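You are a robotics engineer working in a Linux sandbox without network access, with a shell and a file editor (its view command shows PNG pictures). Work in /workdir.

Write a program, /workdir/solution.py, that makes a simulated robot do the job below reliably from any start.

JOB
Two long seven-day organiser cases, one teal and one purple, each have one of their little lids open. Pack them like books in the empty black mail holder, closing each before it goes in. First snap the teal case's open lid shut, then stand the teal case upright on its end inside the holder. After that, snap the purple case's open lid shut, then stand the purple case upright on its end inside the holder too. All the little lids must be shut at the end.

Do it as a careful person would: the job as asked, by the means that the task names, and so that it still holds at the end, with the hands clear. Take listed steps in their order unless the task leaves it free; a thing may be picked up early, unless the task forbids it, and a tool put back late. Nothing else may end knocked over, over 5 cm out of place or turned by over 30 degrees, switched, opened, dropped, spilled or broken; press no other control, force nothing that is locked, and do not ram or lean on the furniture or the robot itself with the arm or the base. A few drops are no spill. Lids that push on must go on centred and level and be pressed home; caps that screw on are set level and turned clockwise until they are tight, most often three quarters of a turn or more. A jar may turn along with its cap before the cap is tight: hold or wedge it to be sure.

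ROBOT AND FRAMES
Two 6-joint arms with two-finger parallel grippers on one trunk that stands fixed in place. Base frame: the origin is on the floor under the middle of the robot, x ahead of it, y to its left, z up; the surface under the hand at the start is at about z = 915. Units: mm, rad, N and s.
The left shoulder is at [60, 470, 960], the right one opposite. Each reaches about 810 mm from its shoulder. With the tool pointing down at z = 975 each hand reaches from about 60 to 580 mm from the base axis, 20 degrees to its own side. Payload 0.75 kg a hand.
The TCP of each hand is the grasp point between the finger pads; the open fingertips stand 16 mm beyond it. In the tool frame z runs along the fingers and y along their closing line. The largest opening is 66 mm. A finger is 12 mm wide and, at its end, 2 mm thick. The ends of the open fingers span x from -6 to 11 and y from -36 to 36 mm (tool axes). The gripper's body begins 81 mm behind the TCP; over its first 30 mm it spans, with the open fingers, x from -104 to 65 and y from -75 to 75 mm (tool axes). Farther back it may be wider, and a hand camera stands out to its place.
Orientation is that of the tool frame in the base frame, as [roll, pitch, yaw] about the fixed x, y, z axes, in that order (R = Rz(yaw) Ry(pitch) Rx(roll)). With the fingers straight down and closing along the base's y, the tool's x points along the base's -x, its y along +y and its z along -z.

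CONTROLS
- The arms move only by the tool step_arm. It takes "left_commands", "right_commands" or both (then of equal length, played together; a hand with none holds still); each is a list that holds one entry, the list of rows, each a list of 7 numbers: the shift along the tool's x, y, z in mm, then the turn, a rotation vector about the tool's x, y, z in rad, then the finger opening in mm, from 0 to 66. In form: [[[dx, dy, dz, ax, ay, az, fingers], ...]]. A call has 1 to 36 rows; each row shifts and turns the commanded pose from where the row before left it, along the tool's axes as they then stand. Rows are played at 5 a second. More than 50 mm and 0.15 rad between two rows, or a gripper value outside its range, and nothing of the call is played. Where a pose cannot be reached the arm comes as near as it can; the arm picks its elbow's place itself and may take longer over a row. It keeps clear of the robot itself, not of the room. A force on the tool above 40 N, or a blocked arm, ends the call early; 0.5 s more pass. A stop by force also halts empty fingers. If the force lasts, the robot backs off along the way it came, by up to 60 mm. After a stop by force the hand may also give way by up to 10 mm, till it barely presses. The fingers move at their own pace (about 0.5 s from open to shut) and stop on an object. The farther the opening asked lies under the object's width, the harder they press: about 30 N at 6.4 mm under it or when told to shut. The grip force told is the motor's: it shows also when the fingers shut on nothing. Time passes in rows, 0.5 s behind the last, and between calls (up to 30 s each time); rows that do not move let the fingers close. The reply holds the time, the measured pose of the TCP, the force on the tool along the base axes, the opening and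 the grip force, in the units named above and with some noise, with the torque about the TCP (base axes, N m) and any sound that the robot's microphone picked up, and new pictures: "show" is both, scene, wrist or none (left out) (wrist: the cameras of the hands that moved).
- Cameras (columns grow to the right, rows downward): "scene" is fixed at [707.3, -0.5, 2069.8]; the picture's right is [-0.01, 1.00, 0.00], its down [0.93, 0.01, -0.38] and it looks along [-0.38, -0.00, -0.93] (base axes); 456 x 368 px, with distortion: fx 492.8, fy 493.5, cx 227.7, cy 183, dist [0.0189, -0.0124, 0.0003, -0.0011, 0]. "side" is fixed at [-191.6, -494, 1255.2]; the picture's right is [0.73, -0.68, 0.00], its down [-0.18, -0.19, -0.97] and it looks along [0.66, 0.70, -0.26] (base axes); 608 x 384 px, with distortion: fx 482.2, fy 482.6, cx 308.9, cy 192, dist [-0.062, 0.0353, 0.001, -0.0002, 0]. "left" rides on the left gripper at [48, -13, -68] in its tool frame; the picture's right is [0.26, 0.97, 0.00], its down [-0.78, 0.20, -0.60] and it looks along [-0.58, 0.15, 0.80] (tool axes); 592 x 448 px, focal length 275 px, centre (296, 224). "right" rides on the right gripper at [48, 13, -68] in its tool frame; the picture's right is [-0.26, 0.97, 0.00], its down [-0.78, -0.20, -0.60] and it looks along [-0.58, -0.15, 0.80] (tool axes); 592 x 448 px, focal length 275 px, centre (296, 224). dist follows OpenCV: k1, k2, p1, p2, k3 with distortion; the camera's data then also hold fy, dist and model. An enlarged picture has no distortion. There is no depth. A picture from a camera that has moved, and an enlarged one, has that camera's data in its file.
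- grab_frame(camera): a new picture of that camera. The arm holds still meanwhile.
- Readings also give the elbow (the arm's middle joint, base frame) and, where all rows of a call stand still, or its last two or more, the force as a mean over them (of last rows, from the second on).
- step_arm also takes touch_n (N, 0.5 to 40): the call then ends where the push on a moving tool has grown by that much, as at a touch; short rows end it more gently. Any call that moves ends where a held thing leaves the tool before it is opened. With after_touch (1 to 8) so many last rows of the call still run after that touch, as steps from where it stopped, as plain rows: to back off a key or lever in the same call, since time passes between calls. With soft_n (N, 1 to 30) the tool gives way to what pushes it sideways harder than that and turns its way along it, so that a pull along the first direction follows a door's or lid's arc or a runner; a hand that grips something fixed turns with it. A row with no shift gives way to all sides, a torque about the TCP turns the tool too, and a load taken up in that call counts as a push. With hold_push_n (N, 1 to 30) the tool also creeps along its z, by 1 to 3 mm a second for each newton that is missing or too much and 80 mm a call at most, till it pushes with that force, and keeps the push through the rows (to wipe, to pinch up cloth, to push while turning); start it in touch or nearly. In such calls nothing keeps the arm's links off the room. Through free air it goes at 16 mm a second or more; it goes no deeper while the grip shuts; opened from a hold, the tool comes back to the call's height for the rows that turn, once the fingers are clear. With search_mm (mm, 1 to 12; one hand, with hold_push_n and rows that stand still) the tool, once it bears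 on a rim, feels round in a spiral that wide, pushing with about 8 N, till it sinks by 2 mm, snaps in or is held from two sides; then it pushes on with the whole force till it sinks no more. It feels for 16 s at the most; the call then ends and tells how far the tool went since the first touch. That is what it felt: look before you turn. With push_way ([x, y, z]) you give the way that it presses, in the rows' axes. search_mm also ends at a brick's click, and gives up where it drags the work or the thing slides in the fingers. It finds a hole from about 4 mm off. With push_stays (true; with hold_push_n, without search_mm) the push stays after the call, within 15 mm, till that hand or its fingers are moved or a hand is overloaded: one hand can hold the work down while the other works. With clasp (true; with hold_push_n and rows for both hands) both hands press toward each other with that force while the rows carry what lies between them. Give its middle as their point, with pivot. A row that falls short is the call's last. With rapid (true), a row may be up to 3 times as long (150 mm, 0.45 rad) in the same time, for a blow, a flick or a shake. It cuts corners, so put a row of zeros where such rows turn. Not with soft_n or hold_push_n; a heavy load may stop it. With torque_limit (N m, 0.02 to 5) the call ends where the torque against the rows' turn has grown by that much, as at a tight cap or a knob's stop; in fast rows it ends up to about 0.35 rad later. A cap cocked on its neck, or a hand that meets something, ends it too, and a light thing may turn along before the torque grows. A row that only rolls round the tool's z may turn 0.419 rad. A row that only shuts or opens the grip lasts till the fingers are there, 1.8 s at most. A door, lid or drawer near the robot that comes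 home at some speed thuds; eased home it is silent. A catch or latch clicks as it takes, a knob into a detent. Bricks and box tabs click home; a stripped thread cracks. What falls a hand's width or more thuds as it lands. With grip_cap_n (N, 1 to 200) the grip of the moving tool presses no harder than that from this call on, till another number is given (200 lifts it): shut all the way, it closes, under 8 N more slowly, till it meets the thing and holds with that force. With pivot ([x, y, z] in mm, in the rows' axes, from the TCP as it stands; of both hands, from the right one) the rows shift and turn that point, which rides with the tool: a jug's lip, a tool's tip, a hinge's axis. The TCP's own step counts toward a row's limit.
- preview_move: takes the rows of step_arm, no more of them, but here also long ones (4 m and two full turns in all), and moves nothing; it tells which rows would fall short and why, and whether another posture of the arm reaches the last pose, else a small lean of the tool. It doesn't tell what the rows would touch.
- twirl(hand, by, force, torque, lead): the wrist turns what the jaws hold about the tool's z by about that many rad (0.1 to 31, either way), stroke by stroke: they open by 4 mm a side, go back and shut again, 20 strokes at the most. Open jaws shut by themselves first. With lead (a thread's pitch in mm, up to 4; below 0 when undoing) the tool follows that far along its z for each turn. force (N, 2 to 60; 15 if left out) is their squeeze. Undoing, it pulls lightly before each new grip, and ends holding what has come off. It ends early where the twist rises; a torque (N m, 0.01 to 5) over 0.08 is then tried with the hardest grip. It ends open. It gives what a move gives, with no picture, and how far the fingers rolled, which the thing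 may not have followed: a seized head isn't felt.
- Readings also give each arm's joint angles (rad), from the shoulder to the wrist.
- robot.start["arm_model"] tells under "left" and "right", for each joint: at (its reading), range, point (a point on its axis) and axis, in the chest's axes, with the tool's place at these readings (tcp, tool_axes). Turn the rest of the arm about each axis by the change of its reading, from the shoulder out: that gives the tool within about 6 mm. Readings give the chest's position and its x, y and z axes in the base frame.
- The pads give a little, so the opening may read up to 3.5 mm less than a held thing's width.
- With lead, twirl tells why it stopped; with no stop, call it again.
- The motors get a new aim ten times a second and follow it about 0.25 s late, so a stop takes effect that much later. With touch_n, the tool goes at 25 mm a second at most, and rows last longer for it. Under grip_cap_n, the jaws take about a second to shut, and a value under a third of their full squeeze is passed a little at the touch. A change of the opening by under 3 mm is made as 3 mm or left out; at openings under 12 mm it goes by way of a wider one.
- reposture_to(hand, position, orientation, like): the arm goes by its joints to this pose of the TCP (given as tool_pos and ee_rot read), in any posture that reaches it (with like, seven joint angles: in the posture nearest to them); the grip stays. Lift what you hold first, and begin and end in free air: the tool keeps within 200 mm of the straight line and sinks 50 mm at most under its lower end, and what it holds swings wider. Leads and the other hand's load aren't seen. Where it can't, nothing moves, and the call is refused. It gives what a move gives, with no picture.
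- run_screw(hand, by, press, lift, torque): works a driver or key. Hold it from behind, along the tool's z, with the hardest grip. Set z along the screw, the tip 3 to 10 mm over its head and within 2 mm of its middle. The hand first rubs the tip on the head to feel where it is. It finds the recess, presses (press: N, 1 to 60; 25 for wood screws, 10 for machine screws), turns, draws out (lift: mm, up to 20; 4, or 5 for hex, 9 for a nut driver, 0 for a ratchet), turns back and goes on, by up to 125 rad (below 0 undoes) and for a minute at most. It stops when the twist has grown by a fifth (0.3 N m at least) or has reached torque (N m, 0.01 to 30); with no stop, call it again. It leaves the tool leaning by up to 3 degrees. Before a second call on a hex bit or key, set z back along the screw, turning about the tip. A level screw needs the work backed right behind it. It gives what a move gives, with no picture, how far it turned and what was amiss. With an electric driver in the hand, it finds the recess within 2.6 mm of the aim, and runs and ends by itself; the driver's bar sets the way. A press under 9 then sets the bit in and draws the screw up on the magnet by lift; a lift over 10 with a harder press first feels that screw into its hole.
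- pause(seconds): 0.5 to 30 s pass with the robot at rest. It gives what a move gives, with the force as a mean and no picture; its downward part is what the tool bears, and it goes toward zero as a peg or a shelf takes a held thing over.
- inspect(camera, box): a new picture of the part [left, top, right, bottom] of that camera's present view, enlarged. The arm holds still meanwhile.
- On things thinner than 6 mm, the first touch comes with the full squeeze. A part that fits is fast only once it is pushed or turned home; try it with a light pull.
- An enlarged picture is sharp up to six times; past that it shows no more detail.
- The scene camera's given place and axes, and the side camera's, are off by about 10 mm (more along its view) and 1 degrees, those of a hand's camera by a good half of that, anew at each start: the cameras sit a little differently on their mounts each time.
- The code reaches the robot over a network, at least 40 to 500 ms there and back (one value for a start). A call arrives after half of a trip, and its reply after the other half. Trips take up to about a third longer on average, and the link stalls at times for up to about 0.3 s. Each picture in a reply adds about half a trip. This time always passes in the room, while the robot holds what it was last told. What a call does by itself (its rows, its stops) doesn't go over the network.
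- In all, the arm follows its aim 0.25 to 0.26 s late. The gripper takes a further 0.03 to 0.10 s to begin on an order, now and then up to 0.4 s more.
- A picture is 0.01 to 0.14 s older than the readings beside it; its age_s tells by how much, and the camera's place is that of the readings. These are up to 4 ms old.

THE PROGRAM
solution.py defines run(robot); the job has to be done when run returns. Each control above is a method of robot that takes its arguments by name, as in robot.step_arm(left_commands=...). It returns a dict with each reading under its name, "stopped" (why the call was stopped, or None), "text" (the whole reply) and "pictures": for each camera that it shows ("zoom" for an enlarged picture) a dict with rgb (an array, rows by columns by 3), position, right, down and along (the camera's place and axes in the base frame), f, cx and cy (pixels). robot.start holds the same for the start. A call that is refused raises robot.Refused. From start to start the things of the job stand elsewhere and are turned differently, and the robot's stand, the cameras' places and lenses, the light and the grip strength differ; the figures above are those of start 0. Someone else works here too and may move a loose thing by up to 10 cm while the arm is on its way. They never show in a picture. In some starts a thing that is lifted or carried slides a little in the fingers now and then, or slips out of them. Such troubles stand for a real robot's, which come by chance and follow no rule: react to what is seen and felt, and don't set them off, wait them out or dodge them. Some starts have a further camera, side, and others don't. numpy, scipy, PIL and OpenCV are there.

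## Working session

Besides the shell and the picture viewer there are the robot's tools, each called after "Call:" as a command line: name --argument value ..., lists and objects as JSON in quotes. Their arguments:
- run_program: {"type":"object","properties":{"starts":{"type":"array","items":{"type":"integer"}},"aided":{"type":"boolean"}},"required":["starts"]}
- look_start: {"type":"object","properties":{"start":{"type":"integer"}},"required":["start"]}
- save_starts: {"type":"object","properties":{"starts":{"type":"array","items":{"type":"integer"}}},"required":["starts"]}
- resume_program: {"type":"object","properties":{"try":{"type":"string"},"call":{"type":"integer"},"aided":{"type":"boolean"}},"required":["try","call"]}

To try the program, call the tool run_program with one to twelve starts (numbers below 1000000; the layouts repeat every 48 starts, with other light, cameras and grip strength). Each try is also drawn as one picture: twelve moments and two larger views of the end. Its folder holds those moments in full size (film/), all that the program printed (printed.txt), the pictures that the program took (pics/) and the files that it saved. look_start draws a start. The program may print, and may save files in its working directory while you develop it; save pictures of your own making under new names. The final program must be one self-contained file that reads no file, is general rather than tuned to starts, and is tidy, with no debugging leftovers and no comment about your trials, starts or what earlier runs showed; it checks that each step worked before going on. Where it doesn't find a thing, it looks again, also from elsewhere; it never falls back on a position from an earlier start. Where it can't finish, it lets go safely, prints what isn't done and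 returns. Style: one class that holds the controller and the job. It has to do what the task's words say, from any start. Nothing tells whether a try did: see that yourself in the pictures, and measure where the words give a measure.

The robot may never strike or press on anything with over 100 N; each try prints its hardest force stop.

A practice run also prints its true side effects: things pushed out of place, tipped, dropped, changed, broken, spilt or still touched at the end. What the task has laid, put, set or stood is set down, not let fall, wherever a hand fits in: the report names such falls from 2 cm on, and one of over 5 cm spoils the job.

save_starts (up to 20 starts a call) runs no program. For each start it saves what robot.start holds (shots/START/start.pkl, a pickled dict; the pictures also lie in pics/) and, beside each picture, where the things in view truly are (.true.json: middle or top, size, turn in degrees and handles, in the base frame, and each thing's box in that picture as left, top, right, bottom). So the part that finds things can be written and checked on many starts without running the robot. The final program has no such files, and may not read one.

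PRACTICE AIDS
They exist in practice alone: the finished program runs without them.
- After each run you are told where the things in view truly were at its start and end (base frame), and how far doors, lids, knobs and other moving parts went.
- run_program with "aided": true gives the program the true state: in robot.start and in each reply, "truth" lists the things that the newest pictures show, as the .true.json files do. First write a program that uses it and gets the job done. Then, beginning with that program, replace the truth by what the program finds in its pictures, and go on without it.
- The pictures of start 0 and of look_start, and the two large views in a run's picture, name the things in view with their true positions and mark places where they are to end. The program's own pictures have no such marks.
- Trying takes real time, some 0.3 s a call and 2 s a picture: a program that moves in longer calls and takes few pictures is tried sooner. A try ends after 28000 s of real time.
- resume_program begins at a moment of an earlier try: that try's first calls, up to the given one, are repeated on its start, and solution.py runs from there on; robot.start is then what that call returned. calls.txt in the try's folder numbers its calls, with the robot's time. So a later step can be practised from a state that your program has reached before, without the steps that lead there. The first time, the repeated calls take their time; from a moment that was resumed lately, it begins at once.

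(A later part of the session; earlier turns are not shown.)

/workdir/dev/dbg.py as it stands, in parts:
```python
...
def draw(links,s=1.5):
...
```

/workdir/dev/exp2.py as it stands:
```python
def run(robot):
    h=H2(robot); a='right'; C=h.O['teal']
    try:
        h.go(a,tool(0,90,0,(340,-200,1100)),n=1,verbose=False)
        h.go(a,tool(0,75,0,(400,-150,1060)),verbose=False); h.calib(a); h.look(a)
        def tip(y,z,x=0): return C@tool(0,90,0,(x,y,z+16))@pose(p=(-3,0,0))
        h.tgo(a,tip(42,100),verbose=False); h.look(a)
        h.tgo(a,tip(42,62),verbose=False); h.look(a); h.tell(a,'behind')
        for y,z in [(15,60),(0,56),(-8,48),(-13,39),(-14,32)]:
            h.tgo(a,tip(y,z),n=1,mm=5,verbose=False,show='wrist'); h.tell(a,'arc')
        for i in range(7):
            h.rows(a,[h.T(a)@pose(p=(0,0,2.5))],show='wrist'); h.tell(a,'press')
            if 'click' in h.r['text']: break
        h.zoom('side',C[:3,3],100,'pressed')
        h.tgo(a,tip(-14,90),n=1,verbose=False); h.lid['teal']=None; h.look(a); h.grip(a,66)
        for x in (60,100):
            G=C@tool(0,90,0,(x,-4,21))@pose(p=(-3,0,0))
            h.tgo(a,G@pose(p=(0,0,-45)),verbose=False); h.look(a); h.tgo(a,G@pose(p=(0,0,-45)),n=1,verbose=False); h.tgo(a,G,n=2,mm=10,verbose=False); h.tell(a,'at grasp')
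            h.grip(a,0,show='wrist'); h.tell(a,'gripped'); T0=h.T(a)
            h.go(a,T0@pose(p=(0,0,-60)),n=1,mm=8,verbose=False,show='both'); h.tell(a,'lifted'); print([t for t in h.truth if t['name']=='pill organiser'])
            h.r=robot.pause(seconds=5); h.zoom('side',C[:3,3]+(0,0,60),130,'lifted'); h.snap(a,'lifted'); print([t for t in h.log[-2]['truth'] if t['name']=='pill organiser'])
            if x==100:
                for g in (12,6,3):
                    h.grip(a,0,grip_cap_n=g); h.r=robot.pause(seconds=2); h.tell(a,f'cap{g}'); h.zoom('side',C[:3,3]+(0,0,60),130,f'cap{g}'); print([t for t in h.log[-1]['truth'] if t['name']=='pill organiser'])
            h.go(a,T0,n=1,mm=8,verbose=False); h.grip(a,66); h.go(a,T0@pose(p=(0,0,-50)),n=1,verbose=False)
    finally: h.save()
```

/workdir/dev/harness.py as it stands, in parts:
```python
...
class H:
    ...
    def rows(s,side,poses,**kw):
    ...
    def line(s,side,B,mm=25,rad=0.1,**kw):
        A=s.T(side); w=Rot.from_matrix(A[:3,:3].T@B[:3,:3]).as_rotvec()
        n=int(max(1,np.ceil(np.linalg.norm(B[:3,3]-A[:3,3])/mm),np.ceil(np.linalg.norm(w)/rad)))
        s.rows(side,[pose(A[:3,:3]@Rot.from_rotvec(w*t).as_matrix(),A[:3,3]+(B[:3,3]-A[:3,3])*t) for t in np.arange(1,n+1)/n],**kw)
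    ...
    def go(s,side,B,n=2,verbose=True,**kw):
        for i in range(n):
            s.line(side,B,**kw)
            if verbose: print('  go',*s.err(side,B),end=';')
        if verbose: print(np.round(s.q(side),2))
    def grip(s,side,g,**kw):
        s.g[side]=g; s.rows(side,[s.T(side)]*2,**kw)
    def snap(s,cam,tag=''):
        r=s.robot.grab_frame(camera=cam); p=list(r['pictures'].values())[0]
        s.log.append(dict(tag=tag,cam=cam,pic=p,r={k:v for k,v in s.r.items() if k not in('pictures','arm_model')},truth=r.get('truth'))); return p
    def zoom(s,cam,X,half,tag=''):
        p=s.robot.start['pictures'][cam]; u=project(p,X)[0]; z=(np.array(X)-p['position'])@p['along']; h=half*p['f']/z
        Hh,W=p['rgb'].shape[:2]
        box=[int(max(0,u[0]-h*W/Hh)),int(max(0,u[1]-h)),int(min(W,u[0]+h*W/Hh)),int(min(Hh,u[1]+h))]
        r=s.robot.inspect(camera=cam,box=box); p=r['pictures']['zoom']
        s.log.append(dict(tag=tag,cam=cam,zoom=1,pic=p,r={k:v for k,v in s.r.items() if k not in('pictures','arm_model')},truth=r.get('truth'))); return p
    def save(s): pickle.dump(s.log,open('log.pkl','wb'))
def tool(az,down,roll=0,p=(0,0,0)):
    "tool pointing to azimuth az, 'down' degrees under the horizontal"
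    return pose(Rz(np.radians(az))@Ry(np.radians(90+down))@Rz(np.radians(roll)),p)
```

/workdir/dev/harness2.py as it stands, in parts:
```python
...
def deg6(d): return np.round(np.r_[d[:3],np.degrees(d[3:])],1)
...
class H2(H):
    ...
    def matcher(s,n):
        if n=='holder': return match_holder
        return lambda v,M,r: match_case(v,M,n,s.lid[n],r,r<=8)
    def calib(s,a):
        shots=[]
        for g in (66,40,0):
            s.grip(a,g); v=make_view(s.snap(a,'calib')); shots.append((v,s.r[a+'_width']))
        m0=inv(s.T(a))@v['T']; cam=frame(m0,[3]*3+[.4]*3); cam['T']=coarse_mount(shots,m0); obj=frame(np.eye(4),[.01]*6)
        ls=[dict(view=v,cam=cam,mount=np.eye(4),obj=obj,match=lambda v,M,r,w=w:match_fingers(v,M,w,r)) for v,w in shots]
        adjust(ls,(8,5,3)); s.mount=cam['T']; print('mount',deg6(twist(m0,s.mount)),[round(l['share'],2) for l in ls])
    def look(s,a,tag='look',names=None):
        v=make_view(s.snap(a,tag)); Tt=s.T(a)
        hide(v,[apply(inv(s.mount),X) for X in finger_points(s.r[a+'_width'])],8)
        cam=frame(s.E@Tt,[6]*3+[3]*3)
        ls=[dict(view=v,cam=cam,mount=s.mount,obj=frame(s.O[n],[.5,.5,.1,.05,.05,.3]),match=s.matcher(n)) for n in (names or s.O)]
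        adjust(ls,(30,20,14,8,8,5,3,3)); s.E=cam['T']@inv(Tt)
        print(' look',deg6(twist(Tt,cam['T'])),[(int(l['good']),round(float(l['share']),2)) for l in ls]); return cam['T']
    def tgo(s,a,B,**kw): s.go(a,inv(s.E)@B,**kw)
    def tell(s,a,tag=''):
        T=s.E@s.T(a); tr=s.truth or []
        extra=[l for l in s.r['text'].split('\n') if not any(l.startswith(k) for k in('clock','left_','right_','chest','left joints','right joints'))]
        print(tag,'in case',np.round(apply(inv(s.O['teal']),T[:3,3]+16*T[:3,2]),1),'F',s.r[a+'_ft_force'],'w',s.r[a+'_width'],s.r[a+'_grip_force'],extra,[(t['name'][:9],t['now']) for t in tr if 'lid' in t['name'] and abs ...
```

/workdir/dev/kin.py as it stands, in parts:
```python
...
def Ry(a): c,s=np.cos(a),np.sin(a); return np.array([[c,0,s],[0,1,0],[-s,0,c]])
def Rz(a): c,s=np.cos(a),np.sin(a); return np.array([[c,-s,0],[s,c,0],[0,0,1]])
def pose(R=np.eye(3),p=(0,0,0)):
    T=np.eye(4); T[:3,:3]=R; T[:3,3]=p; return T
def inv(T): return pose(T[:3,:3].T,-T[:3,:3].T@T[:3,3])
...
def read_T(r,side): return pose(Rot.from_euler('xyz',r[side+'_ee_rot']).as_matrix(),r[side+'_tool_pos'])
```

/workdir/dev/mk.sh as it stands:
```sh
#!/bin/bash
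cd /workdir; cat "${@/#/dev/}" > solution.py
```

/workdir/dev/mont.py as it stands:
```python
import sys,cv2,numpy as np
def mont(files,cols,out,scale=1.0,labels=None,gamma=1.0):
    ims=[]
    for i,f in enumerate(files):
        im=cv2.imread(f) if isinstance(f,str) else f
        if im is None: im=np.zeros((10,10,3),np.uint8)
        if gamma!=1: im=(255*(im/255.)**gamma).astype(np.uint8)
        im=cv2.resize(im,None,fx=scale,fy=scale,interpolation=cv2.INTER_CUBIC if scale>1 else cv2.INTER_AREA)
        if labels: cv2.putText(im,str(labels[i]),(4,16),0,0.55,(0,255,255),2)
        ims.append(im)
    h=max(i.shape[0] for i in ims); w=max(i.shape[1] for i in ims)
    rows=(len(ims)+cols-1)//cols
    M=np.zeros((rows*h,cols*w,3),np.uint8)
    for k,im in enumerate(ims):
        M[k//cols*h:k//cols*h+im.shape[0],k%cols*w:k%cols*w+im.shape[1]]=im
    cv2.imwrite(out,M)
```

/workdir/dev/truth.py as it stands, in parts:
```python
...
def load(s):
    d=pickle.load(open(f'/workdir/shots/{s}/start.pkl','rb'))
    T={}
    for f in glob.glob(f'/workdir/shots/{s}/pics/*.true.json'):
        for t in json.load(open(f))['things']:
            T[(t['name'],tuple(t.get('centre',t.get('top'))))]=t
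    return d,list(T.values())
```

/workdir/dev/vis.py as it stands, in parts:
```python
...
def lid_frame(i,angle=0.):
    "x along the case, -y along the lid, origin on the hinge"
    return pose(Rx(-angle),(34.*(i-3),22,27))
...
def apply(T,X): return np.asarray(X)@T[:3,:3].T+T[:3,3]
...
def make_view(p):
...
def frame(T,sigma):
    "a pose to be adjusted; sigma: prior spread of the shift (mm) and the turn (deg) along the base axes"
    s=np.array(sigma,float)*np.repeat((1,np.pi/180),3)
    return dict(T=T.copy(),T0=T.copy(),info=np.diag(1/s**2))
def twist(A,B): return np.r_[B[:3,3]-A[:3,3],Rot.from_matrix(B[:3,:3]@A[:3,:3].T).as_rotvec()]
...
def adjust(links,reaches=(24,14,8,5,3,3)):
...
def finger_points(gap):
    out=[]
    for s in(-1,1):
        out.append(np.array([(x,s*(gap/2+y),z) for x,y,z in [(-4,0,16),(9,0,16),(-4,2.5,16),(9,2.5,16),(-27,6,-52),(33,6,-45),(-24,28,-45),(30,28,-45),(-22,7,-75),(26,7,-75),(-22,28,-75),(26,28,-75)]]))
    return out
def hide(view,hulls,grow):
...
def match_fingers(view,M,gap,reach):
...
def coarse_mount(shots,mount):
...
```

```bash
cd /workdir/dev; sed -i 's/cam=frame(m0,\[3\]\*3+\[.4\]\*3)/cam=frame(m0,[4,4,5]+[.4]*3)/' harness2.py
cat >> harness2.py <<'EOF'
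DAYS=['sunday','monday','tuesday','wednesday','thursday','friday','saturday']
def true_case(T,name):
    "full pose of a case from the lids that truth lists"
    A,B=[],[]
    for t in T:
        w=t['name'].split()
        if w[-1]=='lid' and (w[0]=='spare')==(name=='purple'):
            F=lid_frame(DAYS.index(w[-2]),np.radians(t['now']))
            A+=[F[:3,3],apply(F,(0,-49.3,6.5)),F[:3,3]+(100,0,0)]; p=np.array(t['pivot'])
            B+=[p,t['handles'][0],p-100*np.array(t['axis'])]
    if not A: return None
    A,B=np.array(A),np.array(B,float); R=Rot.align_vectors(B-B.mean(0),A-A.mean(0))[0].as_matrix()
    return pose(R,B.mean(0)-R@A.mean(0))
EOF
cat > exp3.py <<'EOF'
def run(robot):
    h=H2(robot); a='right'; C=h.O['teal']
    if C[0,0]<0: yaw=180
    else: yaw=0
    def inhand(tag):
        h.zoom('side',C[:3,3]+(0,0,110),170,tag); tr=h.log[-1]['truth']; K=true_case(tr,'teal'); h.snap(a,tag)
        if K is None: print(tag,'no truth'); return
        G=inv(K)@h.E@h.T(a); z=G[:3,2]; y=G[:3,1]
        print(tag,'TCP in case',np.round(G[:3,3],1),'beta',np.round(np.degrees(np.arctan2(abs(z[0]),-z[2])),1),'close axis',np.round(y,2),'case x',np.round(K[:3,0],2),'z',np.round(K[2,3]-915),'w',h.r[a+'_width'],h.r[a+'_grip_force'],[(t['name'][:9],t['now']) for t in tr if 'lid' in t['name'] and abs(t['now'])>.5])
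    try:
        h.go(a,tool(0,90,0,(340,-200,1100)),n=1,verbose=False)
        h.go(a,tool(0,75,0,(400,-150,1060)),verbose=False); h.calib(a); h.look(a)
        def tip(y,z,x=0): return C@tool(yaw,90,0,(x,y,z+18))@pose(p=(-3,0,0))
        h.tgo(a,tip(42,100),verbose=False); h.look(a)
        h.tgo(a,tip(42,62),verbose=False); h.look(a); h.tell(a,'behind')
        for y,z in [(15,60),(0,56),(-8,48),(-13,39),(-14,32)]:
            h.tgo(a,tip(y,z),n=1,mm=5,verbose=False,show='wrist')
        h.tell(a,'arc')
        for f in (8,12,16,20,25,30):
            h.rows(a,[h.T(a)]*8,show='wrist',hold_push_n=f); h.tell(a,f'press{f}')
            if 'click' in h.r['text']: print(h.r['text'],list(h.r)); break
        h.zoom('side',C[:3,3],100,'pressed')
        h.tgo(a,tip(-14,90),n=1,verbose=False); h.lid['teal']=None; h.look(a); h.grip(a,66)
        e=-1 if yaw==0 else 1
        G=C@tool(yaw,70,0,(e*100,-4,27))@pose(p=(-3,0,0))
        h.tgo(a,G@pose(p=(0,0,-45)),verbose=False); h.look(a); h.tgo(a,G@pose(p=(0,0,-45)),n=1,verbose=False); h.tgo(a,G,n=2,mm=10,verbose=False); h.tell(a,'at grasp')
        h.grip(a,0,show='wrist',grip_cap_n=5); inhand('gripped')
        foot=np.array((-e*119,-4,0)); v=np.array((e*100,-4,27))-foot
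        for th in (20,40,60,75):
            p=foot+Ry(-e*np.radians(th))@v
            h.tgo(a,C@tool(yaw,70-th/3,0,p)@pose(p=(-3,0,0)),n=1,mm=8,verbose=False); inhand(f'th{th}')
        h.grip(a,0,grip_cap_n=200); inhand('tight')
        h.go(a,pose(p=(0,0,30))@h.T(a),n=1,mm=8,verbose=False); inhand('lifted')
        h.r=robot.pause(seconds=10); inhand('waited')
        # stand it up on the counter
        for i in range(2):
            K=true_case(h.log[-2]['truth'],'teal'); up=e*K[:3,0]; w=np.cross(up,(0,0,1)); R=Rot.from_rotvec(w/np.linalg.norm(w)*np.arcsin(np.linalg.norm(w))).as_matrix()
            T=h.T(a); h.go(a,pose(R@T[:3,:3],T[:3,3]),verbose=False); inhand('upright')
        h.line(a,pose(p=(0,0,-60))@h.T(a),mm=3,touch_n=4); h.tell(a,'down'); inhand('down')
        h.grip(a,66); inhand('open'); h.go(a,h.T(a)@pose(p=(0,0,-50)),n=1,verbose=False); inhand('away')
    finally: h.save()
EOF
./mk.sh kin.py vis.py harness.py harness2.py exp3.py
```

```text
(no output)
```

Call:
run_program --starts '[20]' --aided true

```text
start 20: the program ran to its end; ended at 67 s after 74 calls; force stops 0; side effects: none; picture: runs/007_start20/film.png
truly, at the start (base frame, mm): wednesday lid middle [394.0, -92.0, 971.0], turned to 70.0 degrees (shut 0.0, open 110.0); pill organiser middle [392.0, -104.0, 928.0], turned -11.0 degrees; mail holder top [375.0, 20.0, 919.0], turned 0.0 degrees; spare friday lid middle [340.0, -222.0, 971.0], turned to 70.0 degrees (shut 0.0, open 110.0); pill organiser middle [409.0, -220.0, 928.0], turned 171.0 degrees; spare saturday lid middle [309.0, -196.0, 943.0], turned to -0.0 degrees (shut 0.0, open 110.0); spare thursday lid middle [377.0, -207.0, 943.0], turned to -0.0 degrees (shut 0.0, open 110.0);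 sun lotion tube middle [405.0, -365.0, 965.0], turned -155.0 degrees; spare wednesday lid middle [410.0, -212.0, 943.0], turned to -0.0 degrees (shut 0.0, open 110.0); hand cream tube middle [470.0, -345.0, 982.0], turned -165.0 degrees; spare tuesday lid middle [444.0, -217.0, 943.0], turned to -0.0 degrees (shut 0.0, open 110.0); spare monday lid middle [477.0, -223.0, 943.0], turned to -0.0 degrees (shut 0.0, open 110.0); tuesday lid middle [357.0, -106.0, 943.0], turned to -0.0 degrees (shut 0.0, open 110.0); monday lid middle [324.0, -99.0, 943.0], turned to -0.0 degrees (shut 0.0, open 110.0); sunday lid middle [290.0, -93.0, 943.0], turned to -0.0 degrees (shut 0.0, open 110.0); craft glue bottle middle [455.0, -450.0, 990.0], turned 180.0 degrees
truly, at the end (base frame, mm): wednesday lid middle [451.0, -128.0, 943.0], turned to -0.0 degrees (shut 0.0, open 110.0); pill organiser middle [454.0, -120.0, 928.0], turned -22.0 degrees; mail holder top [379.0, 23.0, 919.0], turned -1.0 degrees; spare friday lid middle [340.0, -222.0, 971.0], turned to 70.0 degrees (shut 0.0, open 110.0); pill organiser middle [409.0, -220.0, 928.0], turned 171.0 degrees; thursday lid middle [483.0, -141.0, 943.0], turned to -0.0 degrees (shut 0.0, open 110.0); friday lid middle [514.0, -153.0, 943.0], turned to -0.0 degrees (shut 0.0, open 110.0); tuesday lid middle [419.0, -116.0, 943.0], turned to -0.0 degrees (shut 0.0, open 110.0); saturday lid middle [546.0, -165.0, 943.0], turned to -0.0 degrees (shut 0.0, open 110.0); spare monday lid middle [477.0, -223.0, 943.0], turned to -0.0 degrees (shut 0.0, open 110.0); spare tuesday lid middle [444.0, -217.0, 943.0], turned to -0.0 degrees (shut 0.0, open 110.0); monday lid middle [388.0, -103.0, 943.0], turned to -0.0 degrees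 (shut 0.0, open 110.0); spare sunday lid middle [511.0, -228.0, 943.0], turned to -0.0 degrees (shut 0.0, open 110.0); spare wednesday lid middle [410.0, -212.0, 943.0], turned to -0.0 degrees (shut 0.0, open 110.0); spare thursday lid middle [377.0, -207.0, 943.0], turned to -0.0 degrees (shut 0.0, open 110.0); sunday lid middle [356.0, -91.0, 943.0], turned to -0.0 degrees (shut 0.0, open 110.0)
truly, parts that move: wednesday lid turns from 0 (shut) to 110 (open) degrees: 70 at the start, -0 to 70 on the way, -0 at the end; spare friday lid turns from 0 (shut) to 110 (open) degrees: 70 at the start, 70 to 70 on the way, 70 at the end; spare saturday lid turns from 0 (shut) to 110 (open) degrees: -0 at the start, -0 to -0 on the way, -0 at the end; spare thursday lid turns from 0 (shut) to 110 (open) degrees: -0 at the start, -0 to -0 on the way, -0 at the end; spare wednesday lid turns from 0 (shut) to 110 (open) degrees: -0 at the start, -0 to -0 on the way, -0 at the end; spare tuesday lid turns from 0 (shut) to 110 (open) degrees: -0 at the start, -0 to -0 on the way, -0 at the end; spare monday lid turns from 0 (shut) to 110 (open) degrees: -0 at the start, -0 to -0 on the way, -0 at the end; tuesday lid turns from 0 (shut) to 110 (open) degrees: -0 at the start, -0 to -0 on the way, -0 at the end
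.03] case x [ 0.93 -0.37  0.  ] z 0.0 w 34.0 0.1 [('spare fri', 70.0)]
th75 TCP in case [ 23.9   0.2 222.6] beta 43.9 close axis [-0.18  0.98  0.02] case x [ 0.93 -0.37  0.  ] z 0.0 w 0.0 15.5 [('spare fri', 70.0)]
tight TCP in case [ 24.5   1.2 223. ] beta 44.2 close axis [-0.18  0.98  0.02] case x [ 0.93 -0.37  0.  ] z 0.0 w 0.0 15.6 [('spare fri', 70.0)]
lifted TCP in case [ 24.    1.8 253.9] beta 44.6 close axis [-0.19  0.98  0.02] case x [ 0.93 -0.37  0.  ] z 0.0 w 0.0 15.8 [('spare fri', 70.0)]
waited TCP in case [ 24.4   2.4 255. ] beta 44.6 close axis [-0.19  0.98  0.02] case x [ 0.93 -0.37  0.  ] z 0.0 w 0.0 15.0 [('spare fri', 70.0)]
  !! None ['right hand out of reach, approached as far as the arm can: row 4 (row 4: the arm is stretched; short by 2.0 mm and 0.105 rad)']
  !! None ['right hand out of reach, approached as far as the arm can: row 1 (row 1: the arm is stretched; short by 1.0 mm and 0.087 rad)']
upright TCP in case [ 23.3   0.9 252.8] beta 26.9 close axis [-0.17  0.98  0.07] case x [ 0.93 -0.37  0.  ] z 0.0 w 0.0 15.5 [('spare fri', 70.0)]
  !! None ['right hand out of reach, approached as far as the arm can: row 1 (row 1: the arm is stretched; short by 1.0 mm and 0.087 rad)']
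  !! None ['right hand out of reach, approached as far as the arm can: row 1 (row 1: the arm is stretched; short by 1.0 mm and 0.087 rad)']
upright TCP in case [ 22.8  -0.1 251.4] beta 25.7 close axis [-0.17  0.98  0.08] case x [ 0.93 -0.37  0.  ] z 0.0 w 0.0 15.1 [('spare fri', 70.0)]
  !! stopped in row 2 (right hand): the force on the tool changed by as much as was asked; the commanded pose now lies on the row's line, as far along as the tool got []
down in case [ 92.6  -6.2 239. ] F [-7.2, -7.1, -5.3] w 0.0 15.1 ["stopped in row 2 (right hand): the force on the tool changed by as much as was asked; the commanded pose now lies on the row's line, as far along as the tool got"] [('spare fri', 70.0)]
down TCP in case [ 21.6  -1.2 253.1] beta 25.5 close axis [-0.17  0.98  0.08] case x [ 0.93 -0.37  0.  ] z 0.0 w 0.0 15.1 [('spare fri', 70.0)]
open TCP in case [ 21.8  -1.1 253.8] beta 25.6 close axis [-0.17  0.98  0.08] case x [ 0.93 -0.37  0.  ] z 0.0 w 65.9 0.0 [('spare fri', 70.0)]
  !! None ['right hand out of reach, approached as far as the arm can: row 1 (row 1: the arm is stretched; short by 12.0 mm and 0.0 rad)']
away TCP in case [ 21.3  -1.4 255.2] beta 25.6 close axis [-0.17  0.98  0.08] case x [ 0.93 -0.37  0.  ] z 0.0 w 65.9 0.1 [('spare fri', 70.0)]
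```

```bash
cd /workdir; cut -c1-330 runs/007_start20/printed.txt | head -60
```

```text
mount [ 0.1  2.7 -1.2  0.   0.1 -0.1] [np.float64(0.88), np.float64(0.87), np.float64(1.0)]
 look [ 2.6 -2.8  3.9 -2.7 -0.7 -0.2] [(138, 0.93), (141, 0.92), (28, 0.93)]
 look [ 1.8 -2.1  4.8 -2.5 -0.6 -0.3] [(124, 0.83), (58, 0.91), (11, 0.23)]
 look [ 1.7 -1.9  3.1 -2.6 -0.8  0. ] [(56, 0.64), (37, 0.97), (4, 0.11)]
behind in case [ 0.5 45.  60.3] F [15.8, 19.9, 2.5] w 0.0 17.3 [] [('wednesday', 70.0), ('spare fri', 70.0)]
arc in case [  4.1 -14.1  36.5] F [15.3, 15.8, 4.7] w 0.0 17.2 [] [('wednesday', 4.4), ('spare fri', 70.0)]
press8 in case [  5.2 -12.8  35.6] F [10.2, 10.9, 14.5] w 0.0 17.6 [] [('wednesday', 3.2), ('spare fri', 70.0)]
  !! None ['heard: click']
press12 in case [  5.4 -12.   33.7] F [6.7, 6.3, 16.2] w 0.0 17.5 ['heard: click'] [('spare fri', 70.0)]
clock: 23.4
left_tool_pos: [397.2, 471.0, 1136.7]
left_ee_rot: [3.138, -0.01, -3.141]
left_ft_force: [-0.2, 0.5, 0.6]
left_mean force: [-0.81, -0.1, -0.84]
left_moment: [-0.07, -0.08, -0.02]
left_width: 65.9
left_grip_force: 0.0
left_joint angles: [0.0, -0.035, 0.0, 1.356, -0.003, 1.834, -0.002]
left_elbow: [109.1, 470.2, 1262.1]
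right_tool_pos: [392.4, -114.3, 959.1]
right_ee_rot: [3.054, 0.003, 2.944]
right_ft_force: [6.7, 6.3, 16.2]
right_mean force: [9.41, 9.35, 17.09]
right_moment: [-0.29, 0.38, 0.0]
right_width: 0.0
right_grip_force: 17.5
right_joint angles: [0.801, 0.419, 0.0, 1.325, 0.047, 1.323, 0.986]
right_elbow: [183.0, -343.1, 1209.9]
right joints allow a turn about the tool's z of: [1.92, -4.014]
chest position: [-0.1, -0.1, 960.0]
chest axes: [[1.0, 0.0, 0.0002], [0.0, 1.0, 0.0], [-0.0002, 0.0, 1.0]]
heard: click ['stopped', 'text', 'clock', 'left_tool_pos', 'left_ee_rot', 'left_ft_force', 'left_mean force', 'left_moment', 'left_width', 'left_grip_force', 'left_joint angles', 'left_elbow', 'right_tool_pos', 'right_ee_rot', 'right_ft_force', 'right_mean force', 'right_moment', 'right_width', 'right_grip_force', 'right_joint a
 look [ 1.6 -3.4  2.6 -2.7 -0.8  0.6] [(63, 0.8), (67, 0.78), (39, 1.0)]
 look [ 3.2 -2.4  5.9 -1.9 -1.6  0.9] [(196, 0.9), (95, 0.66), (2, 0.13)]
at grasp in case [-90.9  -1.3  29.3] F [-3.7, -7.8, 18.5] w 65.9 0.0 [] [('spare fri', 70.0)]
gripped TCP in case [-97.5  -7.1  43.8] beta 20.7 close axis [-0.01  1.    0.06] case x [ 0.98 -0.21  0.  ] z 0.0 w 51.6 6.0 [('spare fri', 70.0)]
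th20 TCP in case [-102.4   -6.9   42.3] beta 33.1 close axis [-0.02  1.    0.09] case x [ 0.97 -0.21 -0.13] z 19.0 w 51.6 5.3 [('spare fri', 70.0)]
th40 TCP in case [-112.7   -4.8   38.5] beta 62.4 close axis [-0.06  0.98  0.17] case x [ 0.85 -0.23 -0.48] z 62.0 w 51.0 5.6 [('spare fri', 70.0)]
  !! stopped in row 10 (right hand): the held thing left the tool; the commanded pose is now the measured one []
th60 TCP in case [-38.6 -12.3 208.5] beta 38.5 close axis [-0.18  0.98  0.03] case x [ 0.93 -0.37  0.  ] z 0.0 w 34.0 0.1 [('spare fri', 70.0)]
th75 TCP in case [ 23.9   0.2 222.6] beta 43.9 close axis [-0.18  0.98  0.02] case x [ 0.93 -0.37  0.  ] z 0.0 w 0.0 15.5 [('spare fri', 70.0)]
tight TCP in case [ 24.5   1.2 223. ] beta 44.2 close axis [-0.18  0.98  0.02] case x [ 0.93 -0.37  0.  ] z 0.0 w 0.0 15.6 [('spare fri', 70.0)]
lifted TCP in case [ 24.    1.8 253.9] beta 44.6 close axis [-0.19  0.98  0.02] case x [ 0.93 -0.37  0.  ] z 0.0 w 0.0 15.8 [('spare fri', 70.0)]
waited TCP in case [ 24.4   2.4 255. ] beta 44.6 close axis [-0.19  0.98  0.02] case x [ 0.93 -0.37  0.  ] z 0.0 w 0.0 15.0 [('spare fri', 70.0)]
  !! None ['right hand out of reach, approached as far as the arm can: row 4 (row 4: the arm is stretched; short by 2.0 mm and 0.105 rad)']
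  !! None ['right hand out of reach, approached as far as the arm can: row 1 (row 1: the arm is stretched; short by 1.0 mm and 0.087 rad)']
upright TCP in case [ 23.3   0.9 252.8] beta 26.9 close axis [-0.17  0.98  0.07] case x [ 0.93 -0.37  0.  ] z 0.0 w 0.0 15.5 [('spare fri', 70.0)]
  !! None ['right hand out of reach, approached as far as the arm can: row 1 (row 1: the arm is stretched; short by 1.0 mm and 0.087 rad)']
  !! None ['right hand out of reach, approached as far as the arm can: row 1 (row 1: the arm is stretched; short by 1.0 mm and 0.087 rad)']
upright TCP in case [ 22.8  -0.1 251.4] beta 25.7 close axis [-0.17  0.98  0.08] case x [ 0.93 -0.37  0.  ] z 0.0 w 0.0 15.1 [('spare fri', 70.0)]
  !! stopped in row 2 (right hand): the force on the tool changed by as much as was asked; the commanded pose now lies on the row's line, as far along as the tool got []
down in case [ 92.6  -6.2 239. ] F [-7.2, -7.1, -5.3] w 0.0 15.1 ["stopped in row 2 (right hand): the force on the tool changed by as much as was asked; the commanded pose now lies on the row's line, as far along as the tool got"] [('spare fri', 70.0)]
down TCP in case [ 21.6  -1.2 253.1] beta 25.5 close axis [-0.17  0.98  0.08] case x [ 0.93 -0.37  0.  ] z 0.0 w 0.0 15.1 [('spare fri', 70.0)]
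open TCP in case [ 21.8  -1.1 253.8] beta 25.6 close axis [-0.17  0.98  0.08] case x [ 0.93 -0.37  0.  ] z 0.0 w 65.9 0.0 [('spare fri', 70.0)]
  !! None ['right hand out of reach, approached as far as the arm can: row 1 (row 1: the arm is stretched; short by 12.0 mm and 0.0 rad)']
away TCP in case [ 21.3  -1.4 255.2] beta 25.6 close axis [-0.17  0.98  0.08] case x [ 0.93 -0.37  0.  ] z 0.0 w 65.9 0.1 [('spare fri', 70.0)]
```

View /workdir/runs/007_start20/film.png

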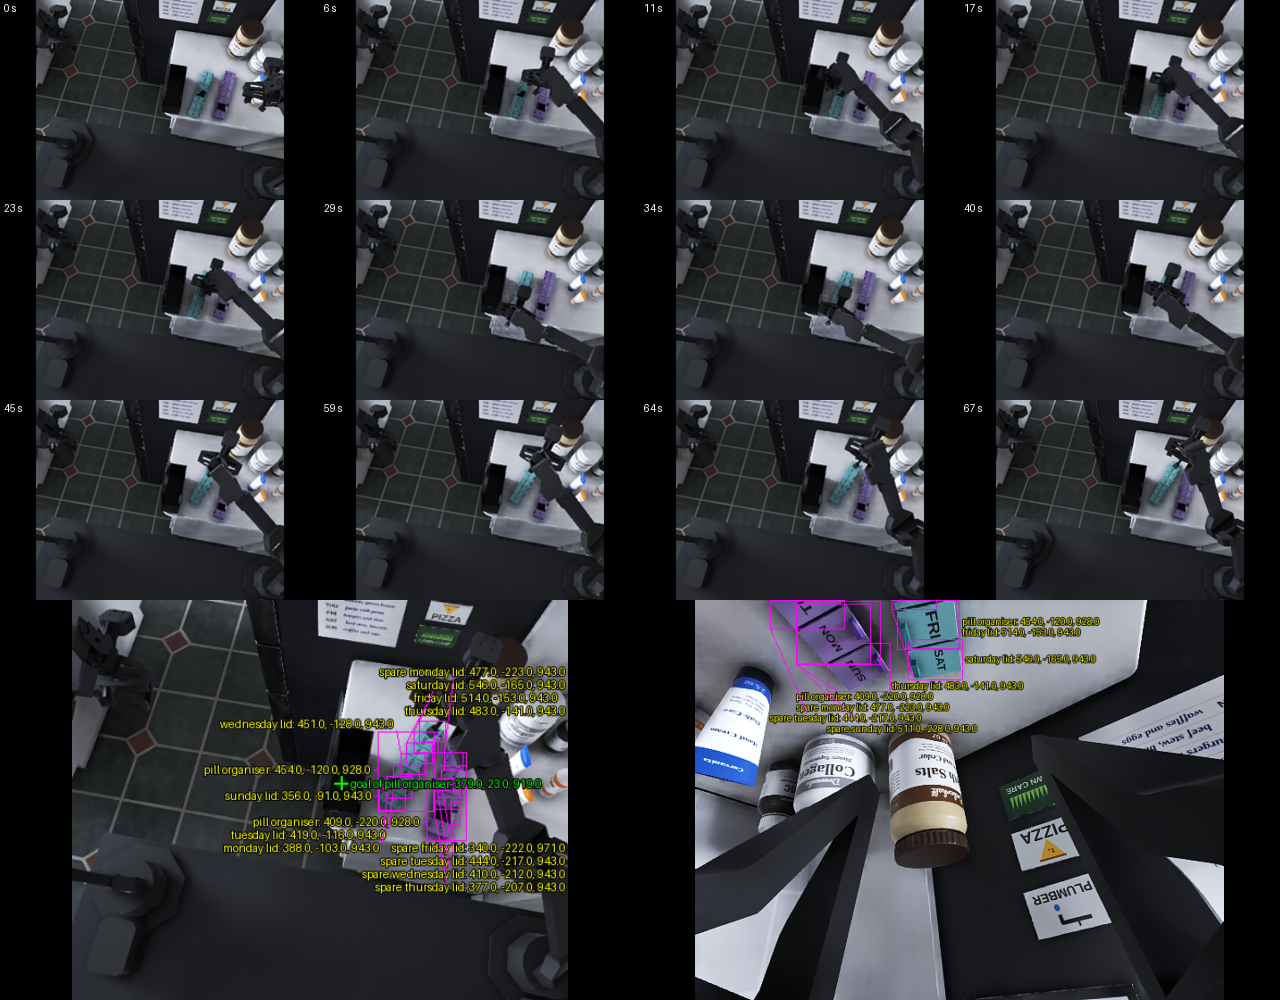

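```bash
cd /workdir
ls runs/007_start20/pics | head -40; head -40 runs/007_start20/calls.txt | cut -c1-150
```

```text
000_left.json
000_left.png
000_right.json
000_right.png
000_scene.json
000_scene.png
000_side.json
000_side.png
005_right.json
005_right.png
008_right.json
008_right.png
010_right.json
010_right.png
011_right.json
011_right.png
014_right.json
014_right.png
018_right.json
018_right.png
019_right.json
019_right.png
020_right.json
020_right.png
021_right.json
021_right.png
023_right.json
023_right.png
024_right.json
024_right.png
025_right.json
025_right.png
026_right.json
026_right.png
028_zoom.json
028_zoom.png
030_right.json
030_right.png
035_right.json
035_right.png
1 1.4 s step_arm
2 2.7 s step_arm
3 3.6 s step_arm
4 4.5 s step_arm
5 4.6 s grab_frame
6 5.8 s step_arm
7 5.8 s grab_frame
8 7.0 s step_arm
9 7.1 s grab_frame
10 7.6 s grab_frame
11 9.2 s step_arm
12 10.0 s step_arm
13 10.0 s grab_frame
14 11.2 s step_arm
15 11.9 s step_arm
16 12.0 s grab_frame
17 14.2 s step_arm
18 15.6 s step_arm
19 16.8 s step_arm
20 18.0 s step_arm
21 19.0 s step_arm
22 21.2 s step_arm
23 23.4 s step_arm
24 23.5 s inspect
25 24.7 s step_arm
26 24.7 s grab_frame
27 26.3 s step_arm
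28 27.8 s step_arm
29 28.6 s step_arm
30 28.6 s grab_frame
31 29.6 s step_arm
32 31.1 s step_arm
33 32.1 s step_arm
34 34.0 s step_arm
35 34.1 s inspect
36 34.2 s grab_frame
37 36.4 s step_arm
38 36.4 s inspect
39 36.5 s grab_frame
40 39.7 s step_arm
```

```bash
cd /workdir/dev; cat > t12.py <<'EOF'
from dbg import *
import json
exec(open('harness2.py').read().split('DAYS=')[1].join(['DAYS=','']))
R='../runs/007_start20/'
log=pickle.load(open(R+'log.pkl','rb'))
def pic(n):
    j=json.load(open(R+f'pics/{n}.json')); j['rgb']=cv2.imread(R+f'pics/{n}.png')[...,::-1]; return j
print(json.load(open(R+'pics/026_right.json')))
shots=[(make_view(l['pic']),l['r']['right_width']) for l in log if l['tag']=='calib']
m0=inv(read_T(log[2]['r'],'right'))@shots[2][0]['T']; cam=frame(m0,[4,4,5]+[.4]*3); cam['T']=coarse_mount(shots,m0); obj=frame(np.eye(4),[.01]*6)
ls=[dict(view=v,cam=cam,mount=np.eye(4),obj=obj,match=lambda v,M,r,w=w:match_fingers(v,M,w,r)) for v,w in shots]
adjust(ls,(8,5,3)); mount=cam['T']
C=pose(Rz(np.radians(-11)),(392,-104,915)); ims=[]
for n in ('020','021','023','024','025','026','030'):
    v=make_view(pic(n+'_right')); Tt=v['T']@inv(m0); hide(v,[apply(inv(mount),X) for X in finger_points(0)],8)
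    cam=frame(Tt,[6]*3+[3]*3); l=dict(view=v,cam=cam,mount=mount,obj=frame(C,[.01]*6),match=matcher('teal',None)); adjust([l],(30,20,14,8,8,5,3,3))
    print(n,deg6(twist(Tt,cam['T'])),l['good'],round(l['share'],2),'tip',np.round(apply(inv(C)@cam['T'],(3,0,18)),1),np.round(np.sqrt(np.diag(cam['cov']))[:3],1)); ims.append(draw([l],1))
ims=ims[2:]+[cv2.imread(R+'pics/028_zoom.png')]
mont(ims,3,'m1.png',.9)
EOF
python t12.py
```

```text
{'position': [346.6, -97.6, 1027.0], 'right': [0.4397, 0.8942, 0.0843], 'down': [0.708, -0.4029, 0.58], 'along': [0.5527, -0.1953, -0.8102], 'f': 274.8, 'cx': 296.0, 'cy': 224.0, 'age_s': 0.116}
020 [ 2.9 -2.9  3.  -1.8  0.7  0.3] 49 0.59 tip [ 1.3 -0.2 54.7] [1.  1.7 1.2]
021 [ 2.7 -3.6  2.4 -0.8  0.6  0.6] 43 0.57 tip [-0.  -7.5 45.2] [0.8 1.3 1.2]
023 [ 1.9 -3.   1.9 -0.6  0.1  0.8] 40 0.56 tip [ -0.9 -13.7  35.6] [0.6 0.9 1.3]
024 [ 2.1 -3.2  1.8 -0.1  0.3  1.1] 51 0.71 tip [  0.7 -13.4  30.8] [0.3 0.6 0.8]
025 [ 0.4 -3.8  2.6 -1.3 -0.1  0.8] 50 0.68 tip [  0.5 -13.5  30.4] [0.4 0.6 0.9]
026 [-0.3 -4.3  3.4 -2.6 -0.7  0.7] 58 0.79 tip [  0.5 -13.6  29.4] [0.3 0.5 0.7]
030 [ 1.3 -5.   1.7 -1.8 -0.7  0.3] 63 0.81 tip [ -2.1 -20.2  75.6] [1.3 1.9 1. ]
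```

View /workdir/dev/m1.png

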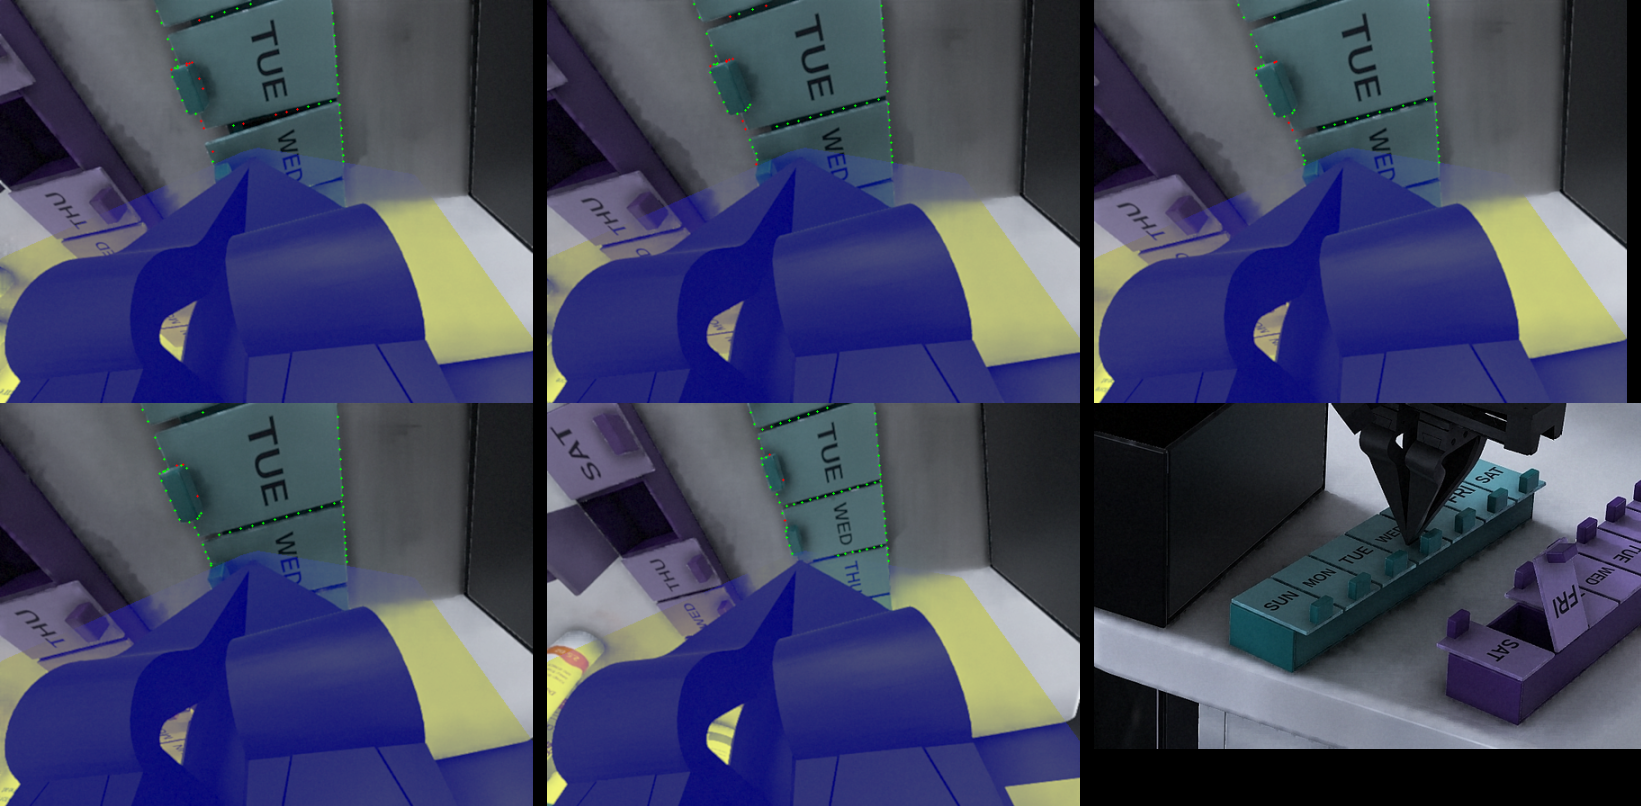

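```bash
cd /workdir/dev; python - <<'EOF'
s=open('exp3.py').read()
s=s.replace("if 'click' in h.r['text']: print(h.r['text'],list(h.r)); break","if 'click' in h.r['text']: break")
s=s.replace("G=C@tool(yaw,70,0,(e*100,-4,27))","G=C@tool(yaw,90,0,(e*100,-4,25))").replace("grip_cap_n=5","grip_cap_n=8")
s=s.replace("v=np.array((e*100,-4,27))-foot","v=np.array((e*100,-4,25))-foot").replace("C@tool(yaw,70-th/3,0,p)","pose(p=(-th*.6,0,0))@C@tool(yaw,90-th/3,0,p)")
s=s.replace("[(t['name'][:9],t['now']) for t in tr if 'lid' in t['name'] and abs(t['now'])>.5]","[(t['name'][:9],t['now']) for t in tr if 'lid' in t['name'] and abs(t['now'])>.5 and 'spare' not in t['name']]")
open('exp3.py','w').write(s)
EOF
./mk.sh kin.py vis.py harness.py harness2.py exp3.py
```

```text
(no output)
```

Call:
run_program --starts '[22]' --aided true

```text
start 22: the program ran to its end; ended at 73 s after 74 calls; force stops 0; side effects: none; picture: runs/008_start22/film.png
truly, at the start (base frame, mm): wednesday lid middle [375.0, -122.0, 971.0], turned to 70.0 degrees (shut 0.0, open 110.0); pill organiser middle [373.0, -134.0, 928.0], turned -7.0 degrees; mail holder top [375.0, 20.0, 919.0], turned 0.0 degrees; spare friday lid middle [503.0, -199.0, 971.0], turned to 70.0 degrees (shut 0.0, open 110.0); pill organiser middle [435.0, -213.0, 928.0], turned 2.0 degrees; craft glue bottle middle [455.0, -450.0, 990.0], turned 180.0 degrees; sun lotion tube middle [405.0, -365.0, 965.0], turned -155.0 degrees; hand cream tube middle [470.0, -345.0, 982.0], turned -165.0 degrees; supplement bottle middle [580.0, -465.0, 970.0], turned 180.0 degrees; powder jar middle [605.0, -375.0, 982.0], turned -120.0 degrees; spare tuesday lid middle [401.0, -222.0, 943.0], turned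 to -0.0 degrees (shut 0.0, open 110.0); spare monday lid middle [367.0, -223.0, 943.0], turned to -0.0 degrees (shut 0.0, open 110.0); spare wednesday lid middle [435.0, -221.0, 943.0], turned to -0.0 degrees (shut 0.0, open 110.0); spare sunday lid middle [333.0, -224.0, 943.0], turned to -0.0 degrees (shut 0.0, open 110.0); spare thursday lid middle [469.0, -220.0, 943.0], turned to -0.0 degrees (shut 0.0, open 110.0); spare saturday lid middle [537.0, -218.0, 943.0], turned to -0.0 degrees (shut 0.0, open 110.0)
truly, at the end (base frame, mm): wednesday lid middle [508.0, -66.0, 922.0], turned to -0.0 degrees (shut 0.0, open 110.0); pill organiser middle [506.0, -77.0, 935.0], turned -8.0 degrees; mail holder top [375.0, 20.0, 919.0], turned 0.0 degrees; spare friday lid middle [503.0, -203.0, 971.0], turned to 70.0 degrees (shut 0.0, open 110.0); pill organiser middle [435.0, -216.0, 928.0], turned 0.0 degrees; mail holder middle [375.0, 20.0, 1040.0], turned 0.0 degrees; spare tuesday lid middle [401.0, -224.0, 943.0], turned to -0.0 degrees (shut 0.0, open 110.0); spare wednesday lid middle [435.0, -224.0, 943.0], turned to -0.0 degrees (shut 0.0, open 110.0); spare monday lid middle [367.0, -225.0, 943.0], turned to -0.0 degrees (shut 0.0, open 110.0); spare thursday lid middle [469.0, -224.0, 943.0], turned to -0.0 degrees (shut 0.0, open 110.0); spare sunday lid middle [333.0, -225.0, 943.0], turned to -0.0 degrees (shut 0.0, open 110.0); monday lid middle [441.0, -56.0, 922.0], turned to -0.0 degrees (shut 0.0, open 110.0); sunday lid middle [407.0, -51.0, 922.0], turned to -0.0 degrees (shut 0.0, open 110.0); tuesday lid middle [474.0, -61.0, 922.0], turned to -0.0 degrees (shut 0.0, open 110.0); spare saturday lid middle [537.0, -223.0, 943.0], turned to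 -0.0 degrees (shut 0.0, open 110.0); thursday lid middle [542.0, -71.0, 922.0], turned to 0.0 degrees (shut 0.0, open 110.0)
truly, parts that move: wednesday lid turns from 0 (shut) to 110 (open) degrees: 70 at the start, -0 to 70 on the way, -0 at the end; spare friday lid turns from 0 (shut) to 110 (open) degrees: 70 at the start, 70 to 70 on the way, 70 at the end; spare tuesday lid turns from 0 (shut) to 110 (open) degrees: -0 at the start, -0 to -0 on the way, -0 at the end; spare monday lid turns from 0 (shut) to 110 (open) degrees: -0 at the start, -0 to -0 on the way, -0 at the end; spare wednesday lid turns from 0 (shut) to 110 (open) degrees: -0 at the start, -0 to -0 on the way, -0 at the end; spare sunday lid turns from 0 (shut) to 110 (open) degrees: -0 at the start, -0 to -0 on the way, -0 at the end; spare thursday lid turns from 0 (shut) to 110 (open) degrees: -0 at the start, -0 to -0 on the way, -0 at the end; spare saturday lid turns from 0 (shut) to 110 (open) degrees: -0 at the start, -0 to -0 on the way, -0 at the end
6  0.98  0.2 ] case x [ 0.93 -0.17 -0.33] z 105.0 w 47.5 6.4 []
th60 TCP in case [-96.3 -14.4  20.6] beta 33.3 close axis [-0.05  0.98  0.19] case x [ 0.96 -0.16 -0.21] z 176.0 w 47.5 6.2 []
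th75 TCP in case [-95.7 -19.2  19.8] beta 33.2 close axis [-0.05  0.98  0.17] case x [ 0.98 -0.17 -0.13] z 184.0 w 47.5 6.2 []
tight TCP in case [-95.7 -19.6  19.8] beta 33.3 close axis [-0.05  0.98  0.18] case x [ 0.98 -0.17 -0.13] z 184.0 w 47.0 26.7 []
lifted TCP in case [-95.6 -19.8  19.4] beta 33.4 close axis [-0.05  0.98  0.18] case x [ 0.98 -0.17 -0.13] z 215.0 w 47.0 26.5 []
waited TCP in case [-95.8 -19.4  19.7] beta 33.4 close axis [-0.04  0.98  0.17] case x [ 0.98 -0.17 -0.13] z 216.0 w 47.0 26.4 []
  !! None ['right hand out of reach, approached as far as the arm can: row 3 (row 3: the arm is stretched; short by 1.0 mm and 0.087 rad)']
  !! None ['right hand out of reach, approached as far as the arm can: row 1 (row 1: the arm is stretched; short by 0.0 mm and 0.087 rad)']
upright TCP in case [-96.2 -19.9  18.6] beta 33.6 close axis [-0.05  0.98  0.2 ] case x [ 0.93 -0.16 -0.33] z 199.0 w 47.0 26.6 []
  !! None ['right hand out of reach, approached as far as the arm can: row 1 (row 1: the arm is stretched; short by 1.0 mm and 0.087 rad)']
  !! None ['right hand out of reach, approached as far as the arm can: row 1 (row 1: the arm is stretched; short by 1.0 mm and 0.087 rad)']
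upright TCP in case [-96.7 -19.8  18.6] beta 33.6 close axis [-0.05  0.98  0.2 ] case x [ 0.92 -0.16 -0.35] z 195.0 w 47.0 26.6 []
  !! stopped in row 3 (right hand): the force on the tool changed by as much as was asked; the commanded pose now lies on the row's line, as far along as the tool got []
down in case [ 50.7  -6.3 217.1] F [12.2, 14.7, 10.3] w 47.0 26.7 ["stopped in row 3 (right hand): the force on the tool changed by as much as was asked; the commanded pose now lies on the row's line, as far along as the tool got"] [('spare fri', 70.0), ('sunday li', 0.2)]
down TCP in case [-96.7 -20.3  19.7] beta 33.7 close axis [-0.05  0.98  0.2 ] case x [ 0.92 -0.16 -0.37] z 175.0 w 47.0 26.7 []
open TCP in case [ -77.    31.6 -210.6] beta 168.4 close axis [-0.02 -0.98  0.21] case x [ 0.99 -0.14  0.  ] z 32.0 w 65.9 0.0 []
  !! None ['right hand out of reach, approached as far as the arm can: row 1 (row 1: the arm is stretched; short by 14.0 mm and 0.0 rad)']
away TCP in case [ -82.4   31.9 -236.2] beta 167.4 close axis [-0.01 -0.98  0.19] case x [ 0.99 -0.14  0.  ] z 32.0 w 65.9 0.0 []
```

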